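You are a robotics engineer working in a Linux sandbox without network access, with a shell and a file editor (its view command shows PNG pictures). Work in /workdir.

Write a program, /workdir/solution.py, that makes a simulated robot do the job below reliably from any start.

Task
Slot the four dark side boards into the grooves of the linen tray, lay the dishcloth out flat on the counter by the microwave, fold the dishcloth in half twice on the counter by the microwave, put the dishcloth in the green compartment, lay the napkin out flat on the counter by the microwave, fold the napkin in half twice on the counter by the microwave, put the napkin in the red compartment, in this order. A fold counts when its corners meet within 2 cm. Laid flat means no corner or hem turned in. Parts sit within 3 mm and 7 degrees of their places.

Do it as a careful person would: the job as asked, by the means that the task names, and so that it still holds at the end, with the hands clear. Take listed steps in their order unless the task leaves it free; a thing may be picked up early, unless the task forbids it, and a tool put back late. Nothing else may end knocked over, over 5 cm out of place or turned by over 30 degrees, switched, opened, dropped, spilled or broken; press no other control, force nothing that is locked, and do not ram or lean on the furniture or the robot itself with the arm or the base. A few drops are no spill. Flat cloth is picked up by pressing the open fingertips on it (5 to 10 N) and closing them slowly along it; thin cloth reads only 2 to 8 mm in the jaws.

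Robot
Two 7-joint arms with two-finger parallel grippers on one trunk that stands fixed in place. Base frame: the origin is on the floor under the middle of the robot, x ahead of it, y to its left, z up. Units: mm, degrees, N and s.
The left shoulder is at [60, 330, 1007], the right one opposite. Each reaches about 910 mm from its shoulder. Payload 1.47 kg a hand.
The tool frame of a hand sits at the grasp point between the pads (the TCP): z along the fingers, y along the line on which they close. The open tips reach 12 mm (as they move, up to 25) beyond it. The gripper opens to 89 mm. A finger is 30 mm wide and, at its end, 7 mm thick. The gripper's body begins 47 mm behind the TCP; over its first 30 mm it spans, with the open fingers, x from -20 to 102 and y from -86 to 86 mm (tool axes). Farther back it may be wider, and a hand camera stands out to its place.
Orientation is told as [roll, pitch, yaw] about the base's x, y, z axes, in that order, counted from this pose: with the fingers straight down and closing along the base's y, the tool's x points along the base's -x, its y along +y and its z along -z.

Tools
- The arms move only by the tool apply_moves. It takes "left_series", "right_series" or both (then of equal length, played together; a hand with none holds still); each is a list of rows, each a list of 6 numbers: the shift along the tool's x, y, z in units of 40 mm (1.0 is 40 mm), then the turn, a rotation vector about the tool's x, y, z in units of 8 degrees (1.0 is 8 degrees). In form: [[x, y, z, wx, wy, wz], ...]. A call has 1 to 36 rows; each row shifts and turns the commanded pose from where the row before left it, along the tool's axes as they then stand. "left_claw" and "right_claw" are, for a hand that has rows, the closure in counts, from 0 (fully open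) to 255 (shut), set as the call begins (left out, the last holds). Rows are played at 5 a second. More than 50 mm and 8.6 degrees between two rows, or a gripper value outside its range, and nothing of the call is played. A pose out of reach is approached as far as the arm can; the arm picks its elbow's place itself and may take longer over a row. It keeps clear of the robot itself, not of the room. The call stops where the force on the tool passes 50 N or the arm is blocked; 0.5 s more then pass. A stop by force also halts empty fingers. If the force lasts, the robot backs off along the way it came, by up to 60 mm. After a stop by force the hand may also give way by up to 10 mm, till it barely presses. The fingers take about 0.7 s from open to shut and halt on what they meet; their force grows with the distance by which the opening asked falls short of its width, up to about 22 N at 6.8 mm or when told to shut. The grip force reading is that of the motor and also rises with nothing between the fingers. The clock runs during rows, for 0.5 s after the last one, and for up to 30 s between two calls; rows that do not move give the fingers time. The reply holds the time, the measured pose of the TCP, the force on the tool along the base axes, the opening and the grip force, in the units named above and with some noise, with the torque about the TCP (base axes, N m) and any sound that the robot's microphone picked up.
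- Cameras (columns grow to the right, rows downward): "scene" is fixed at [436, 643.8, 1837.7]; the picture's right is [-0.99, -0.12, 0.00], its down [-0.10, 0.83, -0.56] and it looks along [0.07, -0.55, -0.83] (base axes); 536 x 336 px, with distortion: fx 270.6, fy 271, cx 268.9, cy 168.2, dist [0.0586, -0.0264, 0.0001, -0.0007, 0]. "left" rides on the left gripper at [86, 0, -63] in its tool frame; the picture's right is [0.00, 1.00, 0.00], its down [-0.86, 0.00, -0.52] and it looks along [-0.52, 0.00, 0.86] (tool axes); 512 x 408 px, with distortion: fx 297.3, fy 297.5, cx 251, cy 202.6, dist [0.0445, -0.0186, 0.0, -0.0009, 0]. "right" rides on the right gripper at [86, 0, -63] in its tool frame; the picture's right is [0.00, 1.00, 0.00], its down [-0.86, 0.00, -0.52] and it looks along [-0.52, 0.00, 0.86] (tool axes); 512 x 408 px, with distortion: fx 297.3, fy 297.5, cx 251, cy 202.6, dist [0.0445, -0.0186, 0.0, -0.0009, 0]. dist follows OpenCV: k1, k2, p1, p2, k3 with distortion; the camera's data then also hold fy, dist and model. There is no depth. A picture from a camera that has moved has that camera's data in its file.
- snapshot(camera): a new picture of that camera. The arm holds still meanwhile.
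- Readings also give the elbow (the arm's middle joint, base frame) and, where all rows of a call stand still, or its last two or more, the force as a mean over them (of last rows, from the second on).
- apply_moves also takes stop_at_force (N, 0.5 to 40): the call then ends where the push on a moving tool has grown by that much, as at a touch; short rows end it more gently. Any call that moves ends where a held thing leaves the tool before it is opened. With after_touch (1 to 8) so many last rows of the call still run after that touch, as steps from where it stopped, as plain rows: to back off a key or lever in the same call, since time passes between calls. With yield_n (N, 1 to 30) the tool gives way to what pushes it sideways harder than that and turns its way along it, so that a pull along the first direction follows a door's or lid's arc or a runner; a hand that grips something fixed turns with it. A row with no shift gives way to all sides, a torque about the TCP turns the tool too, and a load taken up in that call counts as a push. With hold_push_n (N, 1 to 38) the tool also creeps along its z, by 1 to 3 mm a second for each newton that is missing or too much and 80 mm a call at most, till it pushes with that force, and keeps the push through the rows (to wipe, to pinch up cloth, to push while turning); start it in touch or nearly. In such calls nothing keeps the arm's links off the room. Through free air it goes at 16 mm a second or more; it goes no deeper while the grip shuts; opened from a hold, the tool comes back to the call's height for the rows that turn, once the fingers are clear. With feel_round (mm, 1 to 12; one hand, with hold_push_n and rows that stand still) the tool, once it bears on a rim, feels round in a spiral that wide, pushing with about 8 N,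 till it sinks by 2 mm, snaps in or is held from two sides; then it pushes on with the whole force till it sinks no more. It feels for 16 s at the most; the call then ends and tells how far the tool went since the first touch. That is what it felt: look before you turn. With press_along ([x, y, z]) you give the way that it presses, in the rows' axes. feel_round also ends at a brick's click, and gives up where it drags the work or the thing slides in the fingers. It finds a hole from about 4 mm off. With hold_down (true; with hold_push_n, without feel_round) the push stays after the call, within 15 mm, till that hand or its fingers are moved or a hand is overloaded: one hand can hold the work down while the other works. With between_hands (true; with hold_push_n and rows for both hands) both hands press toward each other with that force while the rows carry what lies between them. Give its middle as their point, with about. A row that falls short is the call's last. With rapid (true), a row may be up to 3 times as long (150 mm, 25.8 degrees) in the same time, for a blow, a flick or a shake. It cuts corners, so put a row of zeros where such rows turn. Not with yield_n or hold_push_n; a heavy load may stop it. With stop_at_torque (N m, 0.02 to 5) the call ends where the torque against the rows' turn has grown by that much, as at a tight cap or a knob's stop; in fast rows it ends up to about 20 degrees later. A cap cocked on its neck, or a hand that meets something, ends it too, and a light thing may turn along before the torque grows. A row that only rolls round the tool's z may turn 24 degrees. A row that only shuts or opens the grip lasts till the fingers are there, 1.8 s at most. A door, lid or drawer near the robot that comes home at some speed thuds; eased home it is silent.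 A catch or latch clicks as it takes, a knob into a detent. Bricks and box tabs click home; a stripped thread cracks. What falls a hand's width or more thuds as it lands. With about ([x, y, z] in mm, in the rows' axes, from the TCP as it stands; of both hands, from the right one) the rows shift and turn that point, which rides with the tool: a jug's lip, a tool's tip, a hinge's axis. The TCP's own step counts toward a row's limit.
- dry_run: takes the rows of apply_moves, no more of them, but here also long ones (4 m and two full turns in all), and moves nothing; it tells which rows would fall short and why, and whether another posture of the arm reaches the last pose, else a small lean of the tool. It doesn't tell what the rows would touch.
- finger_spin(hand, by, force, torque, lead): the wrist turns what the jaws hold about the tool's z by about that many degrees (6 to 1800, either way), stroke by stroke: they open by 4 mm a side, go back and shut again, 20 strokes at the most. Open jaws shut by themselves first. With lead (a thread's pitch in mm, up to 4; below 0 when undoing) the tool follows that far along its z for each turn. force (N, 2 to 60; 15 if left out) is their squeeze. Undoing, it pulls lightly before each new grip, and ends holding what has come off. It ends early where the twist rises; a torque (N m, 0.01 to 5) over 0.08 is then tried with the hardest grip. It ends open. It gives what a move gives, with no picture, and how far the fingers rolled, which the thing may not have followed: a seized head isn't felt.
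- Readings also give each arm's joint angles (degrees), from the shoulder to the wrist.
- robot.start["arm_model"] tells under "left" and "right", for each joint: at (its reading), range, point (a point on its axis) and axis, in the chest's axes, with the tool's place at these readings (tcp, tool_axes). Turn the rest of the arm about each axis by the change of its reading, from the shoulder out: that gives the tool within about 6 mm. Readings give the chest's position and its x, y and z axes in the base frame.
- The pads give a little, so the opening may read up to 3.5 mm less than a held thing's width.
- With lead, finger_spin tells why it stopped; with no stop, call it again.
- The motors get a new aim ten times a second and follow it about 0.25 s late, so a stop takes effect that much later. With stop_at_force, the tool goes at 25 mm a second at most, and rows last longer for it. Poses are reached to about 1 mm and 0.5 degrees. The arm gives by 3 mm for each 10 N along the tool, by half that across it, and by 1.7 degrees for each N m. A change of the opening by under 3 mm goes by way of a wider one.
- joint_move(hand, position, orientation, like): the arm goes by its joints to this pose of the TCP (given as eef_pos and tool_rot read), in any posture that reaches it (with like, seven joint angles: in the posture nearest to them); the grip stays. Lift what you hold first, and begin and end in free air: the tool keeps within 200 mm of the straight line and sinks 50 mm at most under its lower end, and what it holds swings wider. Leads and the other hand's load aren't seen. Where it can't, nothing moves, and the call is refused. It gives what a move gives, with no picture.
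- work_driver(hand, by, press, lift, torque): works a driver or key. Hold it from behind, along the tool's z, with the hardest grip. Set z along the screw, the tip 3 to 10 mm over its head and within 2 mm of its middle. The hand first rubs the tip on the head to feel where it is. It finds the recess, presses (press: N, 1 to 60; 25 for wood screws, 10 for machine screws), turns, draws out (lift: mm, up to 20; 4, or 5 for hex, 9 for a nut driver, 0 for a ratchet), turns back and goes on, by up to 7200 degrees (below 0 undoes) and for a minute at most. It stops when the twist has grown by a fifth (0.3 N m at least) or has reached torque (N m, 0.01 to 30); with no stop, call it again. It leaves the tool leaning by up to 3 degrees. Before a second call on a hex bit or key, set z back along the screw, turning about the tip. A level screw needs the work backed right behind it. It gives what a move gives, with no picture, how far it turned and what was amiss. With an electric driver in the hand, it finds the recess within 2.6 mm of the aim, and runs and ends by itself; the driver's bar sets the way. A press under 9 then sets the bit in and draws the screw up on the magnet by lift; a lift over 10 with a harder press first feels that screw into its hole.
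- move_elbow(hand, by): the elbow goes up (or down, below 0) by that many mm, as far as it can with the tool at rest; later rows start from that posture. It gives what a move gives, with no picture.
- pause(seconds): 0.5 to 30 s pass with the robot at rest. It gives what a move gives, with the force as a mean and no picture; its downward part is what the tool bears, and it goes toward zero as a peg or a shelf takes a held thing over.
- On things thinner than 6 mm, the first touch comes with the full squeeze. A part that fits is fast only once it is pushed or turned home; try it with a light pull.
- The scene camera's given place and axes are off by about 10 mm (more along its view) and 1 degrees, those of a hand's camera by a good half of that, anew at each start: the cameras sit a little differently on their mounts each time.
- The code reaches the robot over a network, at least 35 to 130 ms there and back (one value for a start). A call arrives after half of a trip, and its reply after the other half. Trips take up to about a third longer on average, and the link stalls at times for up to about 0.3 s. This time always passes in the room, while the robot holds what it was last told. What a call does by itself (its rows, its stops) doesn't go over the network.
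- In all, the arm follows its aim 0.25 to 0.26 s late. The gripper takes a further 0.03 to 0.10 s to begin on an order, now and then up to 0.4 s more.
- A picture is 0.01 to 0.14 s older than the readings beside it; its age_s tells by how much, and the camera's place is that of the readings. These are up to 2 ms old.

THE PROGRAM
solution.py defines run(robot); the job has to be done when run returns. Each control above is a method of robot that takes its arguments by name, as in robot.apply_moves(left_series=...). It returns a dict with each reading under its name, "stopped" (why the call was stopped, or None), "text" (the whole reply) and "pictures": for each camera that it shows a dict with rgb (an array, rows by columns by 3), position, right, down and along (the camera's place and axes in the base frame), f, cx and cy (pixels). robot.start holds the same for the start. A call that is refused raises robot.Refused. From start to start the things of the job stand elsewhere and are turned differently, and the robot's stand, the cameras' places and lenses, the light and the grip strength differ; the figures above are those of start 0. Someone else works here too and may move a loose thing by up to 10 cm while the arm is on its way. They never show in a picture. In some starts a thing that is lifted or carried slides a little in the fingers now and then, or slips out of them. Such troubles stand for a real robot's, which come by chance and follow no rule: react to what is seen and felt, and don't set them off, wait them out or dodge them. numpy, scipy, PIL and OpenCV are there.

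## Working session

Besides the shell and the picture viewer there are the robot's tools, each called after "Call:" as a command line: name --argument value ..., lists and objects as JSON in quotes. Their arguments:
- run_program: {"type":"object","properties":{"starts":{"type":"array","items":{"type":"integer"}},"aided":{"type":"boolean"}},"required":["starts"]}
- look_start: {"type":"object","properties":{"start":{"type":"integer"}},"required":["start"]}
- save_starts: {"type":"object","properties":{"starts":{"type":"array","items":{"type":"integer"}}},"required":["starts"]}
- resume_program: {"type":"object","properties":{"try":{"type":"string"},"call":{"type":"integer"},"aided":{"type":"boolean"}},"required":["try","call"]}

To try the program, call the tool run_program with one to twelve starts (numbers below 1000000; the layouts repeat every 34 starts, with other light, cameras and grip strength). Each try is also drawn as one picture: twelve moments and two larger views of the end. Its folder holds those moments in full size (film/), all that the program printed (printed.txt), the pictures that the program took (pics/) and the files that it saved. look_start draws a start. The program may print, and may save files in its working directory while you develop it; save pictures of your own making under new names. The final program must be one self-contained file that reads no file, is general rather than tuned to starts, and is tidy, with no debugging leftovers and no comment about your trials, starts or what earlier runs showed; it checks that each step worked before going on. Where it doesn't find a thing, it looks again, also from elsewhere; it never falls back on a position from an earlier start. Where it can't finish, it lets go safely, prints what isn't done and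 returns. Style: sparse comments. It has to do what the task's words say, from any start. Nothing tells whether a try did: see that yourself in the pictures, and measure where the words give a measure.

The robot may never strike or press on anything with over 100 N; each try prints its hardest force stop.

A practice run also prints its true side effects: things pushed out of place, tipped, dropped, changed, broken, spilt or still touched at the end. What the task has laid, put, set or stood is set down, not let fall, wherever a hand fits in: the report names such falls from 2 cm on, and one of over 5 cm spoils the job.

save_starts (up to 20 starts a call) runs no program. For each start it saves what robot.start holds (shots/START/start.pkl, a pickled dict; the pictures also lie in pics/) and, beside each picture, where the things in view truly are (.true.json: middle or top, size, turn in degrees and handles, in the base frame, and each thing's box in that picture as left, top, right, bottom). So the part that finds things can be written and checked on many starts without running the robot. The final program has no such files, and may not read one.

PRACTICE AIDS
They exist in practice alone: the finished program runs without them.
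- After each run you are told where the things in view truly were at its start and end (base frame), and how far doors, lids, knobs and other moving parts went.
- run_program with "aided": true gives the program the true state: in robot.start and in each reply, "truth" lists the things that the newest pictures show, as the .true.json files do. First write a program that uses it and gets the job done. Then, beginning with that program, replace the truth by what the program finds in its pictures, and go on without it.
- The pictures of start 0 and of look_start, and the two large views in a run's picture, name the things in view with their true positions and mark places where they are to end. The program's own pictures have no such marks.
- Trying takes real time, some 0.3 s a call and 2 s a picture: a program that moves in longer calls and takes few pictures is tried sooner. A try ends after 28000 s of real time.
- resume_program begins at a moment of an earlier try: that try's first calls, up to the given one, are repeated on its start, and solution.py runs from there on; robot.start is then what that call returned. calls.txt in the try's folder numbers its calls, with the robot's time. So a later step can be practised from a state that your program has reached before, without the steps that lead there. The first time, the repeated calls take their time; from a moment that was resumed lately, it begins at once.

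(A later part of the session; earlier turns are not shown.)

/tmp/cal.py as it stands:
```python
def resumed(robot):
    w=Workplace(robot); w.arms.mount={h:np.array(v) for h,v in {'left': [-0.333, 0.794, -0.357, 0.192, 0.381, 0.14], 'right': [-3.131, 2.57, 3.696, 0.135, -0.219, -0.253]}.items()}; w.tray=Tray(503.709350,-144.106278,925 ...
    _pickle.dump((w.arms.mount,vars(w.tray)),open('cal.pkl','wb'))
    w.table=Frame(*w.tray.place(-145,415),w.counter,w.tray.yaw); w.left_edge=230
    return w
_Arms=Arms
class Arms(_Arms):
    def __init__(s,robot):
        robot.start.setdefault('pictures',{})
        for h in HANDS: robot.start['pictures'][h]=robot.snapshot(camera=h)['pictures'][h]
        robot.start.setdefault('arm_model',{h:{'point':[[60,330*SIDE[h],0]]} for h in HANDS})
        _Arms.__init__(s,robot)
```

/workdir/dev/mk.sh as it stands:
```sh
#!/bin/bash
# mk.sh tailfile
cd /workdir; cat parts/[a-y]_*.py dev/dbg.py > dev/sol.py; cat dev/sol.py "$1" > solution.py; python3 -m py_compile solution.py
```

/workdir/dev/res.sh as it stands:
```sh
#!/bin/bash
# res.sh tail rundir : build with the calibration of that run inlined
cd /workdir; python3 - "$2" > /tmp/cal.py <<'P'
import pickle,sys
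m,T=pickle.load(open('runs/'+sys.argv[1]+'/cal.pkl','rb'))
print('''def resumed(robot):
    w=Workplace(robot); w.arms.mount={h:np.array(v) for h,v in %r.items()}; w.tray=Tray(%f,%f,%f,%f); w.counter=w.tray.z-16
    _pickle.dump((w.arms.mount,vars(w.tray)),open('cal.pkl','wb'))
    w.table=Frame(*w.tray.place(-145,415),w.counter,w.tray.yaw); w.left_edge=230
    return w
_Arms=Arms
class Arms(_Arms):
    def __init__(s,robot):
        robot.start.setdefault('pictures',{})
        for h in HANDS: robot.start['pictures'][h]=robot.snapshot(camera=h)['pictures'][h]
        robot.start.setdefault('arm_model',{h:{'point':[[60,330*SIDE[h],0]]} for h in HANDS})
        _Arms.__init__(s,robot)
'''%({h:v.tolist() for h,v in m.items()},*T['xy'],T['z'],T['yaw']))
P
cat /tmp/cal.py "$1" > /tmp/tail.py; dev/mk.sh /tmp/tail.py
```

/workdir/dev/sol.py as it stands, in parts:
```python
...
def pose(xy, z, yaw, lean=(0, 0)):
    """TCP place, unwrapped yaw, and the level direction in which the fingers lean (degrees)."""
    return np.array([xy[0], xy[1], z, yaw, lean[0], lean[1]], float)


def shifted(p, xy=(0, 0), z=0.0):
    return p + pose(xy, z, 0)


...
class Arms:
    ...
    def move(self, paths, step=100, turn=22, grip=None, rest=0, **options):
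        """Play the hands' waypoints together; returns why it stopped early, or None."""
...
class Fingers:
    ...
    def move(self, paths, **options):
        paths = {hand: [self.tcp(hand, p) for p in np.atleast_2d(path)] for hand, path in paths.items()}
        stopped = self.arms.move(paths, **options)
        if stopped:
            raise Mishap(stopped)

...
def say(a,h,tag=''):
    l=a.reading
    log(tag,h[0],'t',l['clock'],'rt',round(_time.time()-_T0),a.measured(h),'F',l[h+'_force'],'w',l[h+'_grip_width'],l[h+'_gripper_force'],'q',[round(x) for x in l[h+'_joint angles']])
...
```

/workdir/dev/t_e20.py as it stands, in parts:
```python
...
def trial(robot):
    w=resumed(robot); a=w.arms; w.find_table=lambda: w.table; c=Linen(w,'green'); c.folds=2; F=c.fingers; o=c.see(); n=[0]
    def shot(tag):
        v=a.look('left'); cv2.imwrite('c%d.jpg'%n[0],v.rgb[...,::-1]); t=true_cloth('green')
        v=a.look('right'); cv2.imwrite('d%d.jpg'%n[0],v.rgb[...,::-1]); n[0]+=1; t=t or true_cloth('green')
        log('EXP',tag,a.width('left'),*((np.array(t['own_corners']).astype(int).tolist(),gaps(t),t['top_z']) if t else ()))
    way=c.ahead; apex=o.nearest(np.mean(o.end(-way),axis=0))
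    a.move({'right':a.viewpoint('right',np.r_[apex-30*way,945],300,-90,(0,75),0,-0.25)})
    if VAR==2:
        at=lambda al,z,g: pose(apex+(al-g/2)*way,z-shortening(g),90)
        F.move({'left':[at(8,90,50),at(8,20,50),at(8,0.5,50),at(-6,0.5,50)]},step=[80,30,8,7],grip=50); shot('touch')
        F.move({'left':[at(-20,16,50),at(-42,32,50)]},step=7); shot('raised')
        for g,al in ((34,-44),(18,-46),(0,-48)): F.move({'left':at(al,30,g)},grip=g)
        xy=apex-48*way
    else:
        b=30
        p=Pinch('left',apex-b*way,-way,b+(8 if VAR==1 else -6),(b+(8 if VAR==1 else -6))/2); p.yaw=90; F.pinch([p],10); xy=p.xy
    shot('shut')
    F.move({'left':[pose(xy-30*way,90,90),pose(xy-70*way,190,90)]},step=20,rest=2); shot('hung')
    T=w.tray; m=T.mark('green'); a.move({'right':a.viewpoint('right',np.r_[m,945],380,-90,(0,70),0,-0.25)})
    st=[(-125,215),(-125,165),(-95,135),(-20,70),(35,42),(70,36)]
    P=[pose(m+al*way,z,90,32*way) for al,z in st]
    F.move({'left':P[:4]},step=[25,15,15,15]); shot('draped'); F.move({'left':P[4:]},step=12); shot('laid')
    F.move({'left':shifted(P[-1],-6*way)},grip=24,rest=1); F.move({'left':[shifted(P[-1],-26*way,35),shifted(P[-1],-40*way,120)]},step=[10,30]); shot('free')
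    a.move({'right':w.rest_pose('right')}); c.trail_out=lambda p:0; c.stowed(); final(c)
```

```bash
cd /workdir && ls runs | tail -3 && cat parts/a_core.py
```

```text
056_start98
057_start84
058_start35
"""Build the linen tray, then flatten, fold and stow the dishcloth and the napkin."""
import contextlib
import functools
import itertools

import cv2
import numpy as np
from scipy import ndimage
from scipy.optimize import least_squares
from scipy.spatial.transform import Rotation
from scipy.special import expit

HANDS = ("left", "right")
SIDE = {"left": 1, "right": -1}
OTHER = {"left": "right", "right": "left"}
FINGERS_DOWN = np.diag([-1.0, 1.0, -1.0])
OPEN = 88.7
TIP = 24.5
WRIST_BACK, WRIST_ASIDE, ARM_SPAN = 247.0, 76.0, 636.0

DISC_GAP, DISC_RADIUS, TRAY_FLOOR = 194.0, 30.0, 16.0
BOARD_LENGTH, BOARD_THICK, BOARD_HEIGHT, BOARD_TOP = 180.0, 6.0, 54.0, 59.0
TRAY_HALF = np.array([102.0, 203.0])
CLOTH_SIDES = {"green": 284.0, "red": 296.0}
CLOTH_SIDE, BITE, OVERHANG = 290.0, 33.0, 23.0
GROOVES = [(95, -98, 90), (95, 98, 90), (-2, 194, 0), (-2, -194, 0)]


class Failure(Exception):
    """A step that cannot be completed."""


class Mishap(Exception):
    """A move that went wrong and can be tried again."""


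def unit(v):
    return np.asarray(v, float) / max(np.linalg.norm(v), 1e-9)


def heading(degrees):
    return np.array([np.cos(np.radians(degrees)), np.sin(np.radians(degrees))])


def bearing(v):
    return np.degrees(np.arctan2(v[1], v[0]))


def nearest(angle, to, period=360):
    return to + (angle - to + period / 2) % period - period / 2


def pose(xy, z, yaw, lean=(0, 0)):
    """TCP place, unwrapped yaw, and the level direction in which the fingers lean (degrees)."""
    return np.array([xy[0], xy[1], z, yaw, lean[0], lean[1]], float)


def shifted(p, xy=(0, 0), z=0.0):
    return p + pose(xy, z, 0)


def lean_matrix(lean):
    return Rotation.from_rotvec([lean[1], -lean[0], 0], degrees=True).as_matrix()


def axes(p):
    return lean_matrix(p[4:]) @ Rotation.from_euler("z", p[3], degrees=True).as_matrix() @ FINGERS_DOWN


def pose_of(place, frame, near_yaw):
    z = frame[:, 2]
    lean = np.degrees(np.arctan2(np.hypot(z[0], z[1]), -z[2])) * unit(z[:2])
    spin = lean_matrix(lean).T @ frame @ FINGERS_DOWN
    return pose(place, place[2], nearest(bearing(spin[:, 0]), near_yaw), lean)


def row_between(a, b):
    frame = axes(a)
    turn = Rotation.from_matrix(frame.T @ axes(b)).as_rotvec(degrees=True)
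    return np.r_[frame.T @ (b[:3] - a[:3]) / 40, turn / 8].tolist()


class View:
    """A picture with its camera; mount corrects the given place and axes, in the camera's frame."""

    def __init__(self, picture, mount=(0,) * 6):
        self.picture = picture
        self.rgb = picture["rgb"]
        given = Rotation.from_matrix(np.array([picture[k] for k in ("right", "down", "along")]).T)
        self.origin = np.array(picture["position"]) + given.apply(mount[:3])
        self.frame = (given * Rotation.from_rotvec(mount[3:], degrees=True)).as_matrix()
        self.lens = np.array([[picture["f"], 0, picture["cx"]],
                              [0, picture.get("fy", picture["f"]), picture["cy"]], [0, 0, 1]])
        self.dist = np.array(picture.get("dist", np.zeros(5)), float)

    def rays(self, pixels):
        flat = cv2.undistortPoints(np.asarray(pixels, float).reshape(-1, 1, 2), self.lens, self.dist)[:, 0]
        return np.c_[flat, np.ones(len(flat))] @ self.frame.T

    def on_level(self, pixels, z):
        rays = self.rays(pixels)
        return self.origin[:2] + rays[:, :2] * ((z - self.origin[2]) / np.minimum(rays[:, 2:], -1e-3))

    def project(self, points):
        local = (np.asarray(points, float) - self.origin) @ self.frame
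        depth = np.maximum(local[..., 2], 1e-3)
        x, y = local[..., 0] / depth, local[..., 1] / depth
        r = np.minimum(x * x + y * y, 2.0)
        k1, k2, p1, p2, k3 = self.dist
        gain = 1 + r * (k1 + r * (k2 + r * k3))
        x, y = np.clip(x, -3, 3), np.clip(y, -3, 3)
        u = x * gain + 2 * p1 * x * y + p2 * (r + 2 * x * x)
        v = y * gain + 2 * p2 * x * y + p1 * (r + 2 * y * y)
        return np.stack([u, v], -1) * np.diag(self.lens)[:2] + self.lens[:2, 2]

    def sample(self, image, xy, z, outside=0):
        """Values of an image at the level places xy (rows by columns by 2)."""
        pixels = self.project(np.dstack([xy, np.broadcast_to(z, xy.shape[:2])])).astype(np.float32)
        return cv2.remap(image, pixels, None, cv2.INTER_LINEAR, borderValue=outside)

    def tints(self):
        """Log ratios of red and of blue to green."""
        light = np.log(cv2.GaussianBlur(self.rgb.astype(np.float32), (0, 0), 0.6) + 6)
        return light[..., 0] - light[..., 1], light[..., 2] - light[..., 1]


class Arms:
    """Moves the hands through absolute poses and keeps the latest readings."""

    def __init__(self, robot):
        self.robot = robot
        self.reading = robot.start
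        self.mount = {hand: np.zeros(6) for hand in HANDS}
        chest = np.array(robot.start["chest position"])
        self.shoulder = {hand: chest + robot.start["arm_model"][hand]["point"][0] for hand in HANDS}
        self.aim = {hand: self.measured(hand) for hand in HANDS}
        self.opening = {hand: self.width(hand) for hand in HANDS}

    def measured(self, hand):
        place = self.reading[hand + "_eef_pos"]
        turn = Rotation.from_euler("xyz", self.reading[hand + "_tool_rot"], degrees=True)
        wound = SIDE[hand] * (self.reading[hand + "_joint angles"][6] + 180)
        return pose_of(place, turn.as_matrix() @ FINGERS_DOWN, bearing(self.outward(hand, place)) + wound)

    def width(self, hand):
        return self.reading[hand + "_grip_width"]

    def force(self, hand):
        return np.array(self.reading[hand + "_force"])

    def span(self, hand, p):
        """Distance from the shoulder to the wrist that the pose needs."""
        z = axes(p)[:, 2]
        arm = p[:3] - WRIST_BACK * z - self.shoulder[hand]
        return np.hypot(arm @ z, np.linalg.norm(arm - (arm @ z) * z) - WRIST_ASIDE)

    def outward(self, hand, xy):
        return unit(xy[:2] - self.shoulder[hand][:2])

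    def reaching(self, hand, p, way=None, most=70):
        """The pose with the least added lean that brings it within reach."""
        if self.span(hand, p) <= ARM_SPAN:
            return p
        way = self.outward(hand, p) if way is None else way
        options = [p + pose((0, 0), 0, 0, way * lean) for lean in range(max(0, int(most - np.linalg.norm(p[4:]))) + 1)]
        return min(options, key=lambda q: max(self.span(hand, q), ARM_SPAN))

    def move(self, paths, step=100, turn=22, grip=None, rest=0, **options):
        """Play the hands' waypoints together; returns why it stopped early, or None."""
        paths = {hand: [self.reaching(hand, p) for p in np.atleast_2d(path)] for hand, path in paths.items()}
        tracks = {hand: [self.aim[hand]] for hand in paths}
        for leg in range(max(map(len, paths.values()))):
            goals = {hand: path[min(leg, len(path) - 1)] for hand, path in paths.items()}
            gaps = np.array([goals[hand] - tracks[hand][-1] for hand in paths])
            shift = np.linalg.norm(gaps[:, :3], axis=1).max() / (step[leg] if np.ndim(step) else step)
            swing = (np.abs(gaps[:, 3]) + np.linalg.norm(gaps[:, 4:], axis=1)).max() / turn
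            count = int(np.ceil(max(shift, swing, 0.5)))
            for hand in paths:
                tracks[hand] += list(np.linspace(tracks[hand][-1], goals[hand], count + 1)[1:])
        for hand, track in tracks.items():
            track += [track[-1]] * rest
            if grip is not None:
                self.opening[hand] = grip
                options[hand + "_claw"] = int(np.clip(round(255 * (1 - grip / OPEN)), 0, 255))
        done, rows = 0, len(track) - 1
        while done < rows:
            parts = {hand: [self.aim[hand]] + track[done + 1:done + 37] for hand, track in tracks.items()}
            stopped = self.play(parts, options)
            if not stopped:
                done += 36
            elif "left the tool" in stopped and all(self.opening[hand] for hand in parts):
                done += max(1, np.argmin(sum(np.linalg.norm(part[1:] - self.aim[hand], axis=1)
                                             for hand, part in parts.items())))
            else:
                return stopped
        return None

    def play(self, tracks, options):
        series = {hand + "_series": [row_between(a, b) for a, b in zip(track, track[1:])]
                  for hand, track in tracks.items()}
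        rows = np.concatenate(list(series.values()))
        if np.linalg.norm(rows[:, :3], axis=1).max() > 1.24 or np.linalg.norm(rows[:, 3:], axis=1).max() > 1.06:
            series["rapid"] = True
        try:
            self.reading = self.robot.apply_moves(**series, **options)
        except self.robot.Refused as refusal:
            log("STOP", refusal)  #D
            return str(refusal)
        stopped = self.reading["stopped"]
        for hand, track in tracks.items():
            now = self.measured(hand)
            gap = np.linalg.norm(now - track[-1]) - 1.2 * np.linalg.norm(self.force(hand))
            if gap > 12 and not self.reading["stopped"]: say(self, hand, "SHORT %s" % track[-1].round().tolist())  #D
            self.aim[hand] = now if gap > 12 or self.reading["stopped"] else track[-1]
            if gap > 30 and not stopped:
                stopped = "the %s hand fell short" % hand
        if stopped and "as was asked" not in stopped: log("STOP", self.reading["clock"], stopped)  #D
        return stopped

    def grip(self, hands, opening, rest=0):
        return self.move({hand: self.aim[hand] for hand in hands}, grip=opening, rest=rest)

    def untwist(self, hand):
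        """Bring an elbow that has wandered sideways back over the arm."""
        joints = self.reading[hand + "_joint angles"]
        if abs(joints[2]) > 30 or joints[5] < 0:
            with contextlib.suppress(self.robot.Refused):
                self.reading = self.robot.joint_move(
                    hand=hand, position=self.reading[hand + "_eef_pos"], orientation=self.reading[hand + "_tool_rot"],
                    like=[0, 0, 0, 90, 0, 90, joints[6]])
                self.aim[hand] = self.measured(hand)
            say(self, hand, "untwisted %s" % [round(q) for q in joints])  #D

    def settle(self, hand, goal, point, within=0.3):
        """Nudge the hand until a point that rides with it is level with where the goal would put it."""
        local = axes(goal).T @ (point - goal[:3])
        for _ in range(4):
            now = self.measured(hand)
            gap = (point - now[:3] - axes(now) @ local)[:2]
            if np.linalg.norm(gap) < within:
                break
            self.move({hand: shifted(self.aim[hand], gap)})

    def look(self, camera):
        return dbg_look(self, camera)  #D
        return View(self.robot.snapshot(camera=camera)["pictures"][camera], self.mount[camera])

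    def viewpoint(self, hand, target, distance, yaw, lean, right=0.0, down=-0.15):
        """A reachable pose that shows the target above the fingers in the hand's picture."""
        start = View(self.robot.start["pictures"][hand])
        turn = Rotation.from_euler("xyz", self.robot.start[hand + "_tool_rot"], degrees=True)
        tool = turn.as_matrix() @ FINGERS_DOWN
        sight = tool.T @ (start.origin - self.robot.start[hand + "_eef_pos"]
                          + distance * start.frame @ unit([right, down, 1]))
        options = []
        for extra in range(0, 41, 2):
            p = pose((0, 0), 0, yaw, lean + extra * self.outward(hand, target))
            p[:3] = target - axes(p) @ sight
            options.append(p)
        return min(options, key=lambda q: max(self.span(hand, q), ARM_SPAN - 15))
```

```bash
cd /workdir && cat runs/058_start35/log.txt | cut -c1-260; ls runs/058_start35; cat dev/mont.py
```

```text
untwisted [36, -14, -37, 93, -8, 98, 0] r t 176.80 rt 447 [460.1, -390.3, 1178.6, -180.2, 0.2, -0.0] F [0.4, -0.6, 0.7] w 88.50 0.00 q [-9, -11, 0, 93, 0, 97, -8]
see#1 t 176.80 18331 [[397, 304, 923], [400, 308, 923], [398, 311, 926], [401, 307, 919]] 0.26 931 GAP4 8
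EXP touch 50.90 [[390, 304, 923], [393, 308, 923], [392, 310, 925], [394, 307, 919]] GAP4 7 932.00
EXP raised 49.40 [[382, 305, 923], [385, 309, 922], [384, 311, 925], [386, 308, 918]] GAP4 7 950.00
EXP shut 2.90 [[382, 305, 922], [385, 309, 922], [384, 311, 925], [386, 308, 918]] GAP4 7 947.00
EXP hung 2.90 [[401, 285, 955], [388, 288, 959], [385, 294, 960], [414, 292, 964]] GAP4 29 1108.00
EXP draped 2.90 [[377, -192, 938], [372, -183, 941], [370, -178, 942], [391, -191, 942]] GAP4 24 983.00
EXP laid 2.90 [[449, -185, 930], [446, -174, 929], [444, -170, 930], [463, -179, 927]] GAP4 21 958.00
EXP free 23.50 [[449, -185, 929], [446, -174, 930], [444, -170, 930], [463, -179, 927]] GAP4 21 953.00
NOTE in 0.94 78
final#2 t 213.50 [17.0, 5.0] [[449, -185, 929], [446, -174, 930], [444, -170, 930], [463, -179, 927]] 0.25 953 GAP4 21
c0.jpg
c1.jpg
c2.jpg
c3.jpg
c4.jpg
c5.jpg
c6.jpg
cal.pkl
calls.txt
d0.jpg
d1.jpg
d2.jpg
d3.jpg
d4.jpg
d5.jpg
d6.jpg
film
film.png
k001.pkl
k002.pkl
log.txt
pics
printed.txt
solution.py
tile01.jpg
tile02.jpg
import sys,cv2,numpy as np,glob,os
# mont.py cols scale files...
cols=int(sys.argv[1]); sc=float(sys.argv[2]); fs=sys.argv[3:]
ims=[]
for f in fs:
    a=cv2.imread(f); a=cv2.resize(a,None,fx=sc,fy=sc,interpolation=cv2.INTER_CUBIC if sc>1 else cv2.INTER_AREA)
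    cv2.putText(a,os.path.basename(f)[:-4],(4,14),0,0.5,(0,0,0),3);cv2.putText(a,os.path.basename(f)[:-4],(4,14),0,0.5,(0,255,255),1)
    ims.append(a)
H=max(a.shape[0] for a in ims);W=max(a.shape[1] for a in ims)
rows=(len(ims)+cols-1)//cols
m=np.zeros((rows*H,cols*W,3),np.uint8)
for i,a in enumerate(ims): m[i//cols*H:i//cols*H+a.shape[0],i%cols*W:i%cols*W+a.shape[1]]=a
cv2.imwrite('/workdir/dev/v.png',m)
```

```bash
cd /workdir && python3 dev/mont.py 4 0.8 runs/058_start35/d[0-6].jpg runs/058_start35/c6.jpg
```

```text
(no output)
```

View /workdir/dev/v.png

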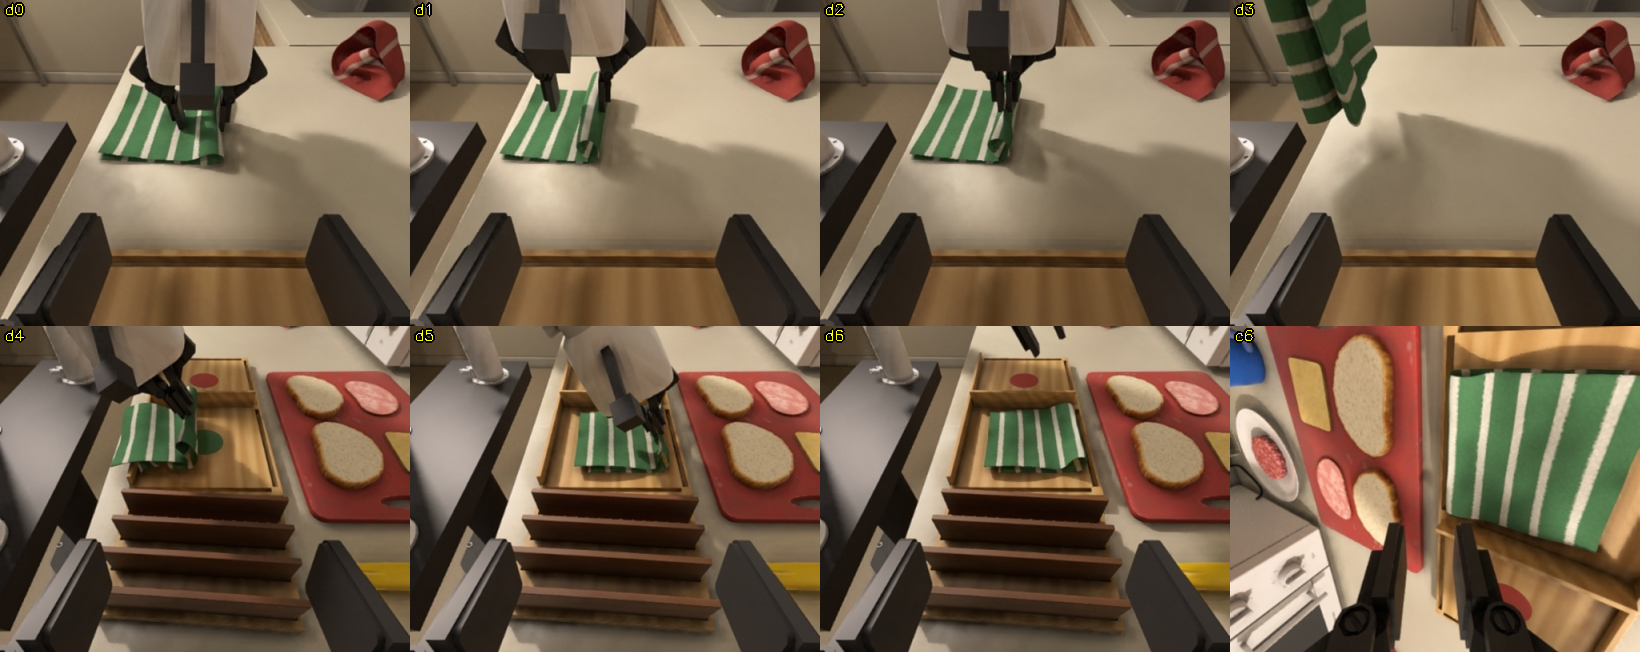

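```bash
cd /workdir && python3 - <<'P'
s=open('dev/t_e20.py').read()
s=s.replace("for g,al in ((34,-44),(18,-46),(0,-48)): F.move({'left':at(al,30,g)},grip=g)","for g,al,z in ((34,-42,26),(18,-42,22),(0,-42,20)): F.move({'left':at(al,z,g)},grip=g)").replace("xy=apex-48*way","xy=apex-42*way")
a=s.index("    st=[(-125"); b=s.index("    a.move({'right':w.rest_pose")
s=s[:a]+'''    st=[(-20,235,30),(110,230,62),(110,172,62),(80,150,62),(20,100,58),(-35,62,48),(-68,38,40)]
    P=[pose(m+al*way,z,90,l*way) for al,z,l in st]
    F.move({'left':P[:3]},step=[30,25,15],turn=8,rest=2); say(a,'left','EXP far'); shot('far')
    F.move({'left':P[3:5]},step=15); shot('draped'); F.move({'left':P[5:]},step=12); shot('laid'); say(a,'left','EXP laid')
    F.move({'left':P[-1]},grip=18,rest=1); F.move({'left':[shifted(P[-1],-22*way,30),shifted(P[-1],-40*way,120)]},step=[10,30]); shot('free')
'''+s[b:]
open('dev/t_e21.py','w').write(s)
P
dev/res.sh dev/t_e21.py 054_start35
```

```text
(no output)
```

Call:
resume_program --try "054_start35" --call 97 --aided true

```text
start 35: the program ran to its end; ended at 217 s after 37 calls; force stops 0; side effects: none; picture: runs/059_start35/film.png
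truly, at the start (base frame, mm): side board middle [502.0, -380.0, 942.0], turned -3.0 degrees; side board middle [500.0, -414.0, 942.0], turned -3.0 degrees; side board middle [498.0, -448.0, 942.0], turned -3.0 degrees; side board middle [496.0, -482.0, 942.0], turned -3.0 degrees; dishcloth middle [631.0, 150.0, 929.0], its own corners [[591.0, 243.0, 929.0], [699.0, 179.0, 911.0], [693.0, 146.0, 920.0], [516.0, 171.0, 911.0]], 26% lying open; counter by the microwave top [630.0, 250.0, 910.0], turned -90.0 degrees; green compartment top [502.0, -242.0, 926.0], turned -90.0 degrees; napkin middle [775.0, 393.0, 933.0], its own corners [[786.0, 369.0, 911.0], [751.0, 288.0, 913.0], [796.0, 324.0, 911.0], [776.0, 477.0, 911.0]], 20% lying open; red compartment top [502.0, -48.0, 926.0], turned -90.0 degrees; ham strip middle [457.0, -644.0, 921.0], turned -2.0 degrees; cheddar strip middle [457.0, -572.0, 920.0], turned -2.0 degrees; tomato slice middle [457.0, -716.0, 921.0], turned -2.0 degrees; filling tray middle [505.0, -680.0, 914.0], turned -90.0 degrees; mozzarella slice middle [457.0, -788.0, 921.0], turned -2.0 degrees; ham strip middle [553.0, -644.0, 921.0], turned 2.0 degrees; cheddar strip middle [553.0, -572.0, 920.0], turned 2.0 degrees
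truly, at the end (base frame, mm): side board middle [502.0, -380.0, 942.0], turned -3.0 degrees; side board middle [500.0, -414.0, 942.0], turned -3.0 degrees; side board middle [498.0, -448.0, 942.0], turned -3.0 degrees; side board middle [496.0, -482.0, 942.0], turned -3.0 degrees; dishcloth middle [510.0, -243.0, 933.0], its own corners [[616.0, -226.0, 922.0], [594.0, -214.0, 927.0], [538.0, -154.0, 927.0], [575.0, -170.0, 927.0]], 32% lying open; counter by the microwave top [630.0, 250.0, 910.0], turned -90.0 degrees; green compartment top [500.0, -242.0, 926.0], turned -90.0 degrees; napkin middle [775.0, 393.0, 933.0], its own corners [[786.0, 369.0, 911.0], [751.0, 288.0, 913.0], [796.0, 324.0, 911.0], [776.0, 477.0, 911.0]], 20% lying open; red compartment top [501.0, -48.0, 926.0], turned -90.0 degrees; linen tray middle [503.0, -145.0, 933.0], turned -90.0 degrees; slotted rack middle [499.0, -431.0, 918.0], turned -93.0 degrees; cheddar strip middle [457.0, -572.0, 920.0], turned -2.0 degrees; cheddar strip middle [553.0, -572.0, 920.0], turned 2.0 degrees; bread slice middle [710.0, -113.0, 928.0]; bread slice middle [712.0, -269.0, 928.0]; ham strip middle [457.0, -644.0, 921.0], turned -2.0 degrees
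truly, parts that move: microwave power dial turns from 0 (shut) to 180 (open) degrees: 180 at the start, 180 to 180 on the way, 180 at the end
```

```bash
cd /workdir && r=$(ls -d runs/* | tail -1); cut -c1-220 $r/log.txt; python3 dev/mont.py 4 0.8 $r/d[1-7].jpg $r/c7.jpg
```

```text
untwisted [36, -14, -37, 93, -8, 98, 0] r t 176.80 rt 7 [459.5, -390.6, 1178.3, -180.2, 0.1, -0.2] F [0.3, -0.3, -0.2] w 88.50 0.10 q [-9, -11, 0, 93, 0, 97, -8]
see#1 t 176.80 18345 [[397, 304, 923], [400, 308, 923], [398, 311, 926], [401, 307, 919]] 0.26 931 GAP4 8
EXP touch 51.10 [[390, 303, 923], [393, 307, 923], [391, 310, 925], [393, 306, 919]] GAP4 7 931.00
EXP raised 49.80 [[383, 305, 923], [386, 308, 923], [384, 311, 925], [387, 307, 918]] GAP4 8 950.00
EXP shut 2.00 [[382, 307, 922], [385, 310, 922], [384, 313, 924], [386, 309, 918]] GAP4 7 946.00
EXP hung 2.00 [[405, 270, 928], [400, 278, 957], [373, 298, 985], [413, 302, 959]] GAP4 71 1111.00
EXP far l t 202.70 rt 121 [590.1, -239.3, 1092.4, 89.7, 61.8, -0.1] F [-0.2, 0.7, 0.7] w 2.00 27.80 q [53, 41, 10, 60, -70, 60, -4]
EXP far 2.00 [[637, -243, 922], [620, -226, 933], [605, -173, 959], [624, -202, 938]] GAP4 85 1085.00
EXP draped 2.00 [[636, -242, 911], [612, -213, 911], [559, -169, 927], [616, -187, 911]]  1012.00
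EXP laid 2.00 [[617, -225, 922], [595, -213, 927], [538, -154, 927], [575, -170, 927]]  953.00
EXP laid l t 208.40 rt 156 [418.2, -239.8, 966.0, 89.9, 39.8, 0.2] F [-0.8, 0.3, 0.3] w 2.00 27.80 q [55, 31, 18, 85, -54, 62, 5]
EXP free 18.00 [[616, -226, 922], [594, -214, 927], [538, -154, 927], [575, -170, 927]]  953.00
NOTE in 0.76 107
final#2 t 217.00 [6.0, -2.0] [[616, -226, 922], [594, -214, 927], [538, -154, 927], [575, -170, 927]] 0.32 953 
```

View /workdir/dev/v.png

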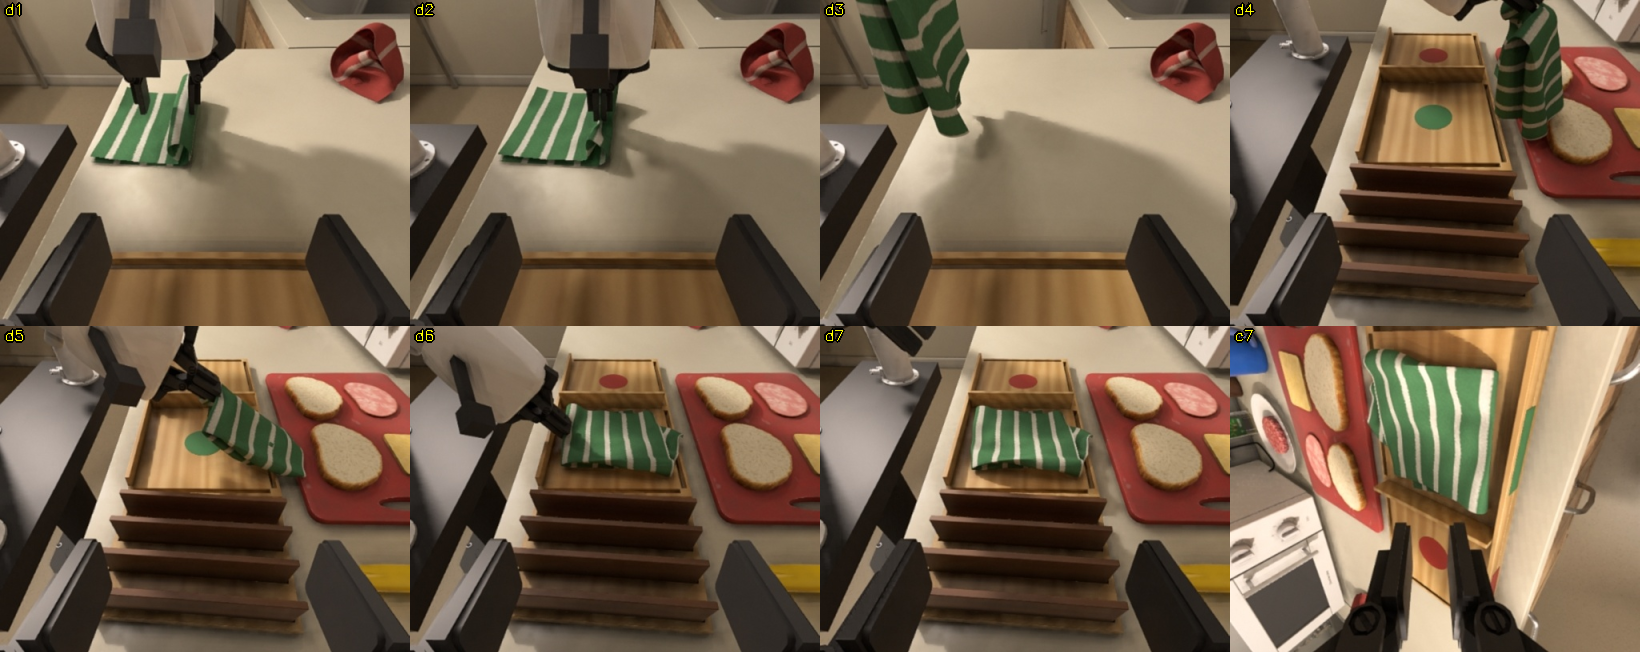

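```bash
cd /workdir && python3 - <<'P'
s=open('dev/t_e20.py').read()
s=s.replace("VAR=2","VAR=1").replace("b=30","b=36").replace("(35,42),(70,36)]","(15,42),(38,26)]").replace("(-125,165),(-95,135),(-20,70)","(-125,140),(-95,120),(-30,70)").replace("[(-125,215)","[(-125,200)")
open('dev/t_e22.py','w').write(s)
P
dev/res.sh dev/t_e22.py 054_start35
```

```text
(no output)
```

Call:
resume_program --try "054_start35" --call 97 --aided true

```text
start 35: the program ran to its end; ended at 216 s after 35 calls; force stops 0; side effects: none; picture: runs/060_start35/film.png
truly, at the start (base frame, mm): side board middle [502.0, -380.0, 942.0], turned -3.0 degrees; side board middle [500.0, -414.0, 942.0], turned -3.0 degrees; side board middle [498.0, -448.0, 942.0], turned -3.0 degrees; side board middle [496.0, -482.0, 942.0], turned -3.0 degrees; dishcloth middle [631.0, 150.0, 929.0], its own corners [[591.0, 243.0, 929.0], [699.0, 179.0, 911.0], [693.0, 146.0, 920.0], [516.0, 171.0, 911.0]], 26% lying open; counter by the microwave top [630.0, 250.0, 910.0], turned -90.0 degrees; green compartment top [502.0, -242.0, 926.0], turned -90.0 degrees; napkin middle [775.0, 393.0, 933.0], its own corners [[786.0, 369.0, 911.0], [751.0, 288.0, 913.0], [796.0, 324.0, 911.0], [776.0, 477.0, 911.0]], 20% lying open; red compartment top [502.0, -48.0, 926.0], turned -90.0 degrees; ham strip middle [457.0, -644.0, 921.0], turned -2.0 degrees; cheddar strip middle [457.0, -572.0, 920.0], turned -2.0 degrees; tomato slice middle [457.0, -716.0, 921.0], turned -2.0 degrees; filling tray middle [505.0, -680.0, 914.0], turned -90.0 degrees; mozzarella slice middle [457.0, -788.0, 921.0], turned -2.0 degrees; ham strip middle [553.0, -644.0, 921.0], turned 2.0 degrees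; cheddar strip middle [553.0, -572.0, 920.0], turned 2.0 degrees
truly, at the end (base frame, mm): side board middle [502.0, -380.0, 942.0], turned -3.0 degrees; side board middle [500.0, -414.0, 942.0], turned -3.0 degrees; side board middle [498.0, -448.0, 942.0], turned -3.0 degrees; side board middle [496.0, -482.0, 942.0], turned -3.0 degrees; dishcloth middle [494.0, -232.0, 931.0], its own corners [[426.0, -167.0, 939.0], [428.0, -169.0, 943.0], [442.0, -154.0, 933.0], [427.0, -168.0, 935.0]], 26% lying open; counter by the microwave top [630.0, 250.0, 910.0], turned -90.0 degrees; green compartment top [502.0, -242.0, 926.0], turned -90.0 degrees; napkin middle [775.0, 393.0, 933.0], its own corners [[786.0, 369.0, 911.0], [751.0, 288.0, 913.0], [796.0, 324.0, 911.0], [776.0, 477.0, 911.0]], 20% lying open; red compartment top [502.0, -48.0, 926.0], turned -90.0 degrees; linen tray middle [505.0, -145.0, 933.0], turned -90.0 degrees; slotted rack middle [499.0, -431.0, 918.0], turned -93.0 degrees; cheddar strip middle [457.0, -572.0, 920.0], turned -2.0 degrees; cheddar strip middle [553.0, -572.0, 920.0], turned 2.0 degrees; bread slice middle [710.0, -113.0, 928.0]; bread slice middle [712.0, -269.0, 928.0]; ham strip middle [457.0, -644.0, 921.0], turned -2.0 degrees
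truly, parts that move: microwave power dial turns from 0 (shut) to 180 (open) degrees: 180 at the start, 180 to 180 on the way, 180 at the end; microwave door turns from 0 (shut) to 100 (open) degrees: 0 at the start, 0 to 0 on the way, 0 at the end
```

```bash
cd /workdir && r=$(ls -d runs/* | tail -1); cut -c1-220 $r/log.txt; python3 dev/mont.py 3 1 $r/d[0-4].jpg $r/c4.jpg
```

```text
untwisted [36, -14, -37, 93, -8, 98, 0] r t 176.80 rt 6 [459.5, -390.6, 1178.3, -180.2, 0.1, -0.2] F [0.3, -0.3, -0.2] w 88.50 0.10 q [-9, -11, 0, 93, 0, 97, -8]
see#1 t 176.80 18345 [[397, 304, 923], [400, 308, 923], [398, 311, 926], [401, 307, 919]] 0.26 931 GAP4 8
shut l t 192.70 rt 52 [498.8, 229.3, 937.6, 89.8, -4.2, 0.0] F [1.4, 1.0, 9.0] w 10.90 25.80 q [13, 1, -1, 120, 1, 63, -78]
EXP shut 10.90 [[391, 293, 922], [394, 297, 922], [392, 299, 924], [394, 296, 918]] GAP4 7 941.00
EXP hung 3.80 [[409, 297, 979], [393, 293, 986], [392, 303, 1002], [422, 298, 977]] GAP4 39 1129.00
EXP draped 3.80 [[376, -174, 926], [372, -175, 935], [384, -161, 949], [384, -174, 922]] GAP4 29 1005.00
EXP laid 3.80 [[434, -169, 939], [436, -171, 943], [450, -156, 935], [435, -170, 935]] GAP4 22 962.00
EXP free 23.50 [[426, -167, 939], [428, -169, 943], [442, -154, 933], [427, -168, 935]] GAP4 22 950.00
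NOTE in 0.93 86
final#2 t 216.00 [-10.0, 9.0] [[426, -167, 939], [428, -169, 943], [442, -154, 933], [427, -168, 935]] 0.26 950 GAP4 22
```

View /workdir/dev/v.png

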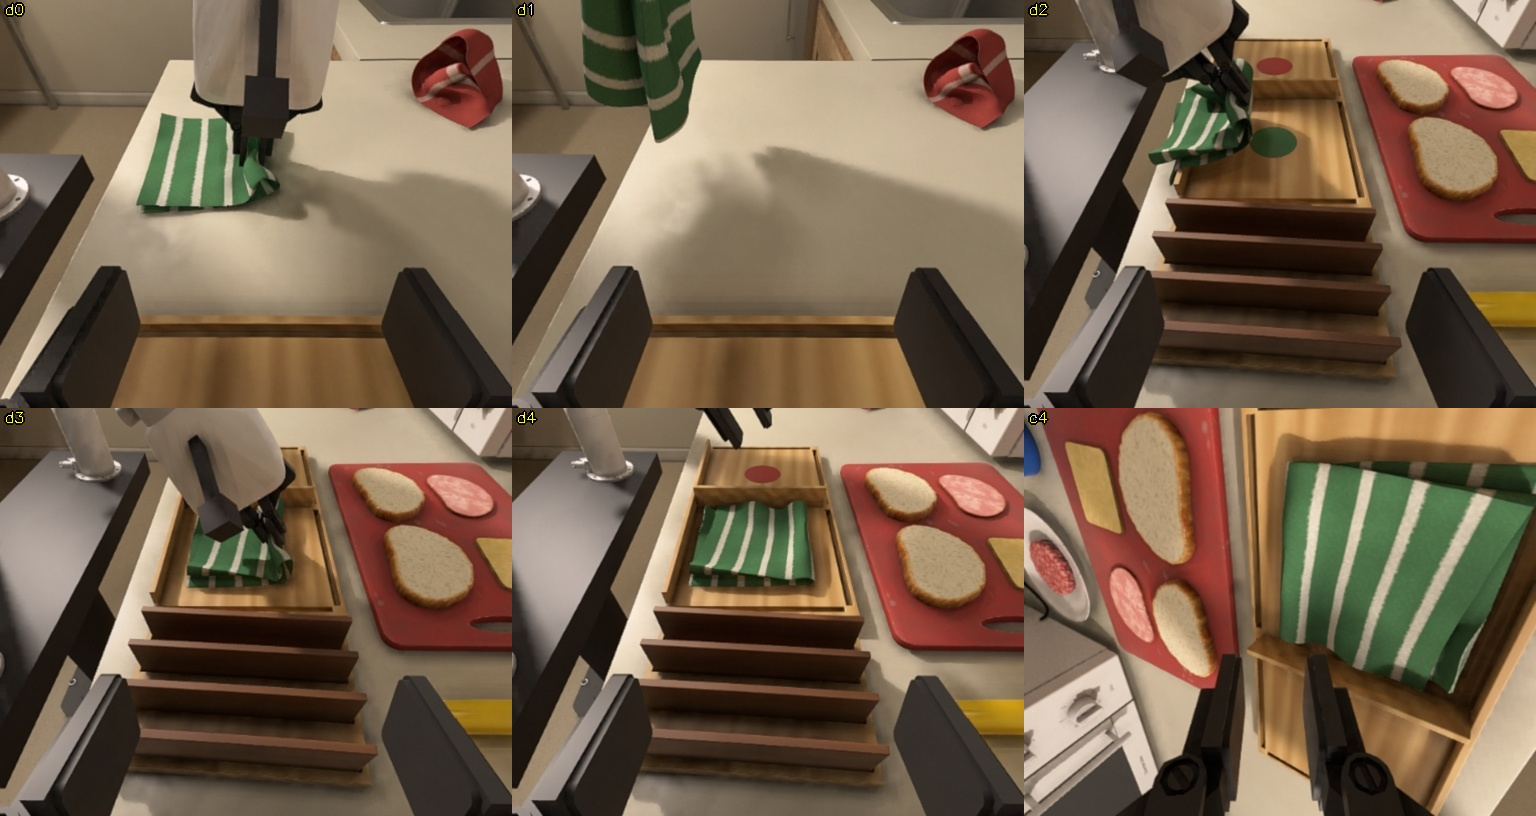

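```bash
cd /workdir && cat dev/sc.py; python3 dev/sc.py 056 | cut -c1-210
```

```text
import sys,glob,re,ast,numpy as np
# sc.py runs [starts]: every scoop: corners at the near-left before, after shut and after lifting
OFF={**{k:(50,50) for k in (3,7,8,12,20,23,25)},**{k:(-50,50) for k in (5,15,30)},14:(-50,-50),33:(0,100)}
f=lambda C:' '.join(','.join('%d'%x for x in c) for c in C)
for r in sys.argv[1].split(','):
  for d in sorted(glob.glob(f'/workdir/runs/{r}_start*')):
    s=int(d.split('start')[-1]); o=np.array([*OFF.get(s%34,(0,0)),0])+[360,270,910]; out=None
    if len(sys.argv)>2 and str(s) not in sys.argv[2].split(','): continue
    for l in open(d+'/log.txt'):
        m=re.search(r'(\[\[.*?\]\])',l)
        if l.startswith('see#') and m: C=np.array(ast.literal_eval(m.group(1)))-o; n=l.split()[0][3:]
        elif l.startswith('  ends'): I=[np.argmax(C[:,:2]@w) for w in((-1,-1),(1,-1),(1,1),(-1,1))]; I=[I[1],I[0],I[3],I[2]]
        elif l.startswith('  hem left'): hl=[float(x) for x in l.split()[2:]]
        elif l.startswith('  hem right'): hr=[float(x) for x in l.split()[2:]]
        elif l.startswith('  w shut') and m:
            D=np.array(ast.literal_eval(m.group(1)))-o; J=[i for i in I if C[i,0]<60]; y=[0,int(hl[0]),0]
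            print(('\n%d%s'%(s,n)),f(C[J]-y),'h%d(%d)/%d(%d)'%(*hl[2:],*hr[2:]),'>',f(D[J]-y),l[m.end():].split('] [[')[0].replace(' ','')+']',end='')
        elif re.match(r'NOTE \d',l): print(' stay',l.split()[1],end='')

101#7 -15,-3,0 -20,0,1 h20(19)/23(19) > -10,-3,15 -13,1,22 [3.2,2.1] stay 0
101#10 -19,-2,4 -23,1,6 -20,-1,-2 -28,-4,-3 h24(31)/25(29) > -13,-12,18 -15,-10,22 -12,-11,15 -17,-18,24 [6.7,4.4] stay 0
101#18 -16,-4,-9 -16,0,-3 h14(14)/20(17) > -10,-8,16 -10,-3,17 [2.1,3.1] stay 0
101#21 -20,-5,-4 -19,-1,-1 -19,-4,-11 -18,-3,-10 h18(15)/23(15) > -12,-7,18 -11,-2,18 -12,-7,15 -12,-6,18 [4.4,3.5] stay 0
69#7 -18,-6,1 -17,1,1 h19(16)/20(15) > -11,-7,22 -11,0,24 [2.8,2.1] stay 31
69#10 -14,-5,11 -13,1,12 -13,-6,7 -15,-3,10 h17(15)/21(18) > -7,-5,15 -7,1,16 -5,-5,10 -8,-3,15 [3.6,4.1] stay 0
69#18 -13,-2,-8 -13,1,1 h14(13)/18(11) > -8,-10,18 -8,0,20 [2.5,3.5] stay 0
69#21 -20,-7,-7 -21,0,-2 -19,-8,-10 -18,-7,-8 h21(17)/22(14) > -12,-6,28 -12,0,28 -10,-9,23 -12,-8,25 [3.1,3.6] stay 0
71#11 -22,-1,4 -15,1,3 h20(11)/19(16) > -13,-1,21 -11,1,21 [3.0,2.8] stay 34
71#14 -30,-4,-5 -26,-2,-3 -10,0,-26 -11,-8,-23 h25(21)/18(21) > -21,-6,28 -19,-3,28 -4,-8,1 -7,-8,5 [7.0,4.6] stay 2351
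71#15 -29,-8,-25 -29,-5,-24 -11,2,-31 -5,-7,-22 h24(35)/19(39) > -31,-28,-5 -30,-28,-3 -12,-12,-22 -13,-25,-21 [0.0,10.1]
71#16 -27,-15,-12 -28,-14,-10 -8,0,-24 -8,-9,-22 h27(22)/26(19) > -23,-16,35 -25,-17,40 -7,-3,10 -7,-8,9 [4.7,5.5] stay 244
71#26 -12,-3,-8 -14,2,1 h14(11)/19(16) > -8,-2,13 -7,1,13 [2.1,2.3] stay 0
71#29 -19,-3,-6 -20,1,2 -21,-4,-8 -21,-7,-8 h20(15)/21(15) > -9,-6,15 -8,-2,14 -9,-7,13 -9,-11,14 [3.2,0.0]
71#31 -21,-6,-16 -24,-2,-8 -18,-6,-20 -20,-10,-19 h20(20)/19(15) > -10,-7,20 -9,-3,19 -9,-10,16 -9,-15,18 [3.6,3.0] stay 0
72#9 -22,1,-2 -19,3,-1 h19(14)/21(13) > -12,-3,24 -13,0,27 [2.4,2.5] stay 0
72#12 -21,2,-1 -19,2,1 -14,1,-13 -15,0,-11 h21(14)/23(17) > -7,-1,17 -8,1,21 -8,-2,15 -8,-4,17 [5.3,4.3] stay 0
72#21 -7,-4,-14 -17,1,-1 h15(14)/20(16) > -9,-6,14 -11,-2,19 [2.9,2.1] stay 0
72#24 -20,-3,-3 -24,-1,0 -16,-2,-6 -21,-3,-12 h22(17)/23(14) > -11,-7,23 -14,-2,29 -9,-3,18 -14,-7,26 [3.6,3.6] stay 0
73#13 -25,-7,-2 -19,-4,-2 h22(16)/19(15) > -17,-8,22 -16,-6,22 [3.0,3.2] stay 0
73#16 -15,-5,13 -14,-5,15 -13,3,1 -11,1,5 h18(14)/16(7) > -12,-7,19 -12,-8,23 -10,1,11 -11,-2,15 [6.0,4.6] stay 0
73#24 -8,-2,-15 -18,0,-9 h15(19)/19(20) > -9,-4,8 -12,-4,26 [7.6,2.3] stay 0
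73#27 -13,-2,-8 -18,0,-3 -15,-5,-11 -15,-4,-10 h17(15)/22(13) > -9,-4,14 -10,0,15 -10,-7,13 -10,-6,14 [2.6,3.0] stay 0
74#12 -22,-4,3 -13,-1,2 h22(14)/18(13) > -9,-4,21 -7,-1,20 [2.6,3.7] stay 0
74#15 -25,-7,2 -23,-5,2 -18,-3,-12 -22,-3,-2 h25(18)/22(20) > 6,-9,4 33,-2,8 -16,-7,18 -2,-4,13 [10.9,9.1] stay 0
76#9 -15,-7,-26 -18,-3,-6 h16(19)/20(19) > -7,-19,8 -17,-10,28 [3.6,9.7] stay 671
76#10 -4,-12,-31 -20,-4,-25 h11(31)/16(30) > -20,-35,22 -11,-24,19 [3.4,2.7] stay 298
77#20 -16,-19,-27 -24,-1,-1 h20(18)/20(19) > -27,-22,-27 -16,-14,27 [2.1,8.5] stay 1607
77#21 -9,-14,-39 -20,1,-23 h13(28)/20(30) > -4,-27,-43 -15,-27,28 [1.8,3.5] stay 1185
77#22 -5,-8,-53 -22,-2,-34 h14(43)/10(46) > -11,-4,-44 -28,-7,-4 [2.2,0.0]
82#14 -22,-1,-5 -16,-1,-1 h20(15)/17(17) > -15,-4,22 -17,-6,28 [3.3,12.2] stay 0
82#17 -18,-1,7 -18,-2,8 -11,-2,1 -16,-7,2 h20(11)/21(12) > -9,-2,11 -11,-4,16 -7,-5,0 -6,-8,8 [4.8,10.9] stay 1786
82#18 -17,-2,7 -19,-3,8 -7,0,1 -14,-5,5 h20(8)/19(12) > -13,-3,13 -15,-4,18 -13,-4,-4 -11,-7,8 [3.2,12.8] stay 1557
82#19 -24,-5,5 -26,-6,6 -14,-1,-7 -22,-5,1 h26(16)/21(13) > -14,-7,29 -15,-8,33 -9,-3,16 -14,-9,25 [6.6,5.7] stay 0
84#10 -21,2,-4 -26,-5,-3 h24(19)/24(22) > -13,0,23 -17,-9,30 [2.8,2.6] stay 0
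84#13 -17,0,11 -21,-6,14 -19,-9,5 -27,-13,4 h25(22)/23(22) > -12,0,18 -12,-5,24 -10,-10,15 -15,-15,24 [5.0,4.2] stay 0
84#21 -13,-1,-15 -21,3,-5 h17(19)/19(16) > -14,-4,23 -15,-3,26 [1.9,2.0] stay 0
84#24 -15,-2,-8 -19,2,1 -20,-6,-11 -19,-5,-10 h18(16)/21(15) > -12,-2,17 -12,-1,18 -14,-9,18 -14,-9,19 [4.6,2.6] stay 0
89#9 -21,-4,-2 -21,2,-1 h20(17)/22(19) > -13,-5,21 -15,1,25 [2.9,2.9] stay 0
89#12 -25,-2,-5 -26,3,-3 -20,-3,-22 -25,-3,-18 h23(28)/24(29) > -17,-6,28 -16,2,29 -8,-9,9 -20,-11,31 [6.2,3.5] stay 517
89#13 -29,-6,-16 -29,-1,-14 -17,-8,-22 -30,-13,-25 h23(36)/24(31) > -18,-15,24 -17,-9,25 -21,-17,-6 -18,-28,25 [3.5,7.4] stay 1613
89#14 -30,-4,-14 -28,1,-12 -16,-9,-20 -28,-12,-25 h23(34)/24(33) > -17,-13,26 -14,-6,25 -22,-17,-4 -17,-26,26 [4.1,6.6] stay 1020
98#9 -21,5,-6 -19,-10,-4 h18(16)/22(18) > -12,1,23 -16,-14,28 [4.9,8.1] stay 0
```

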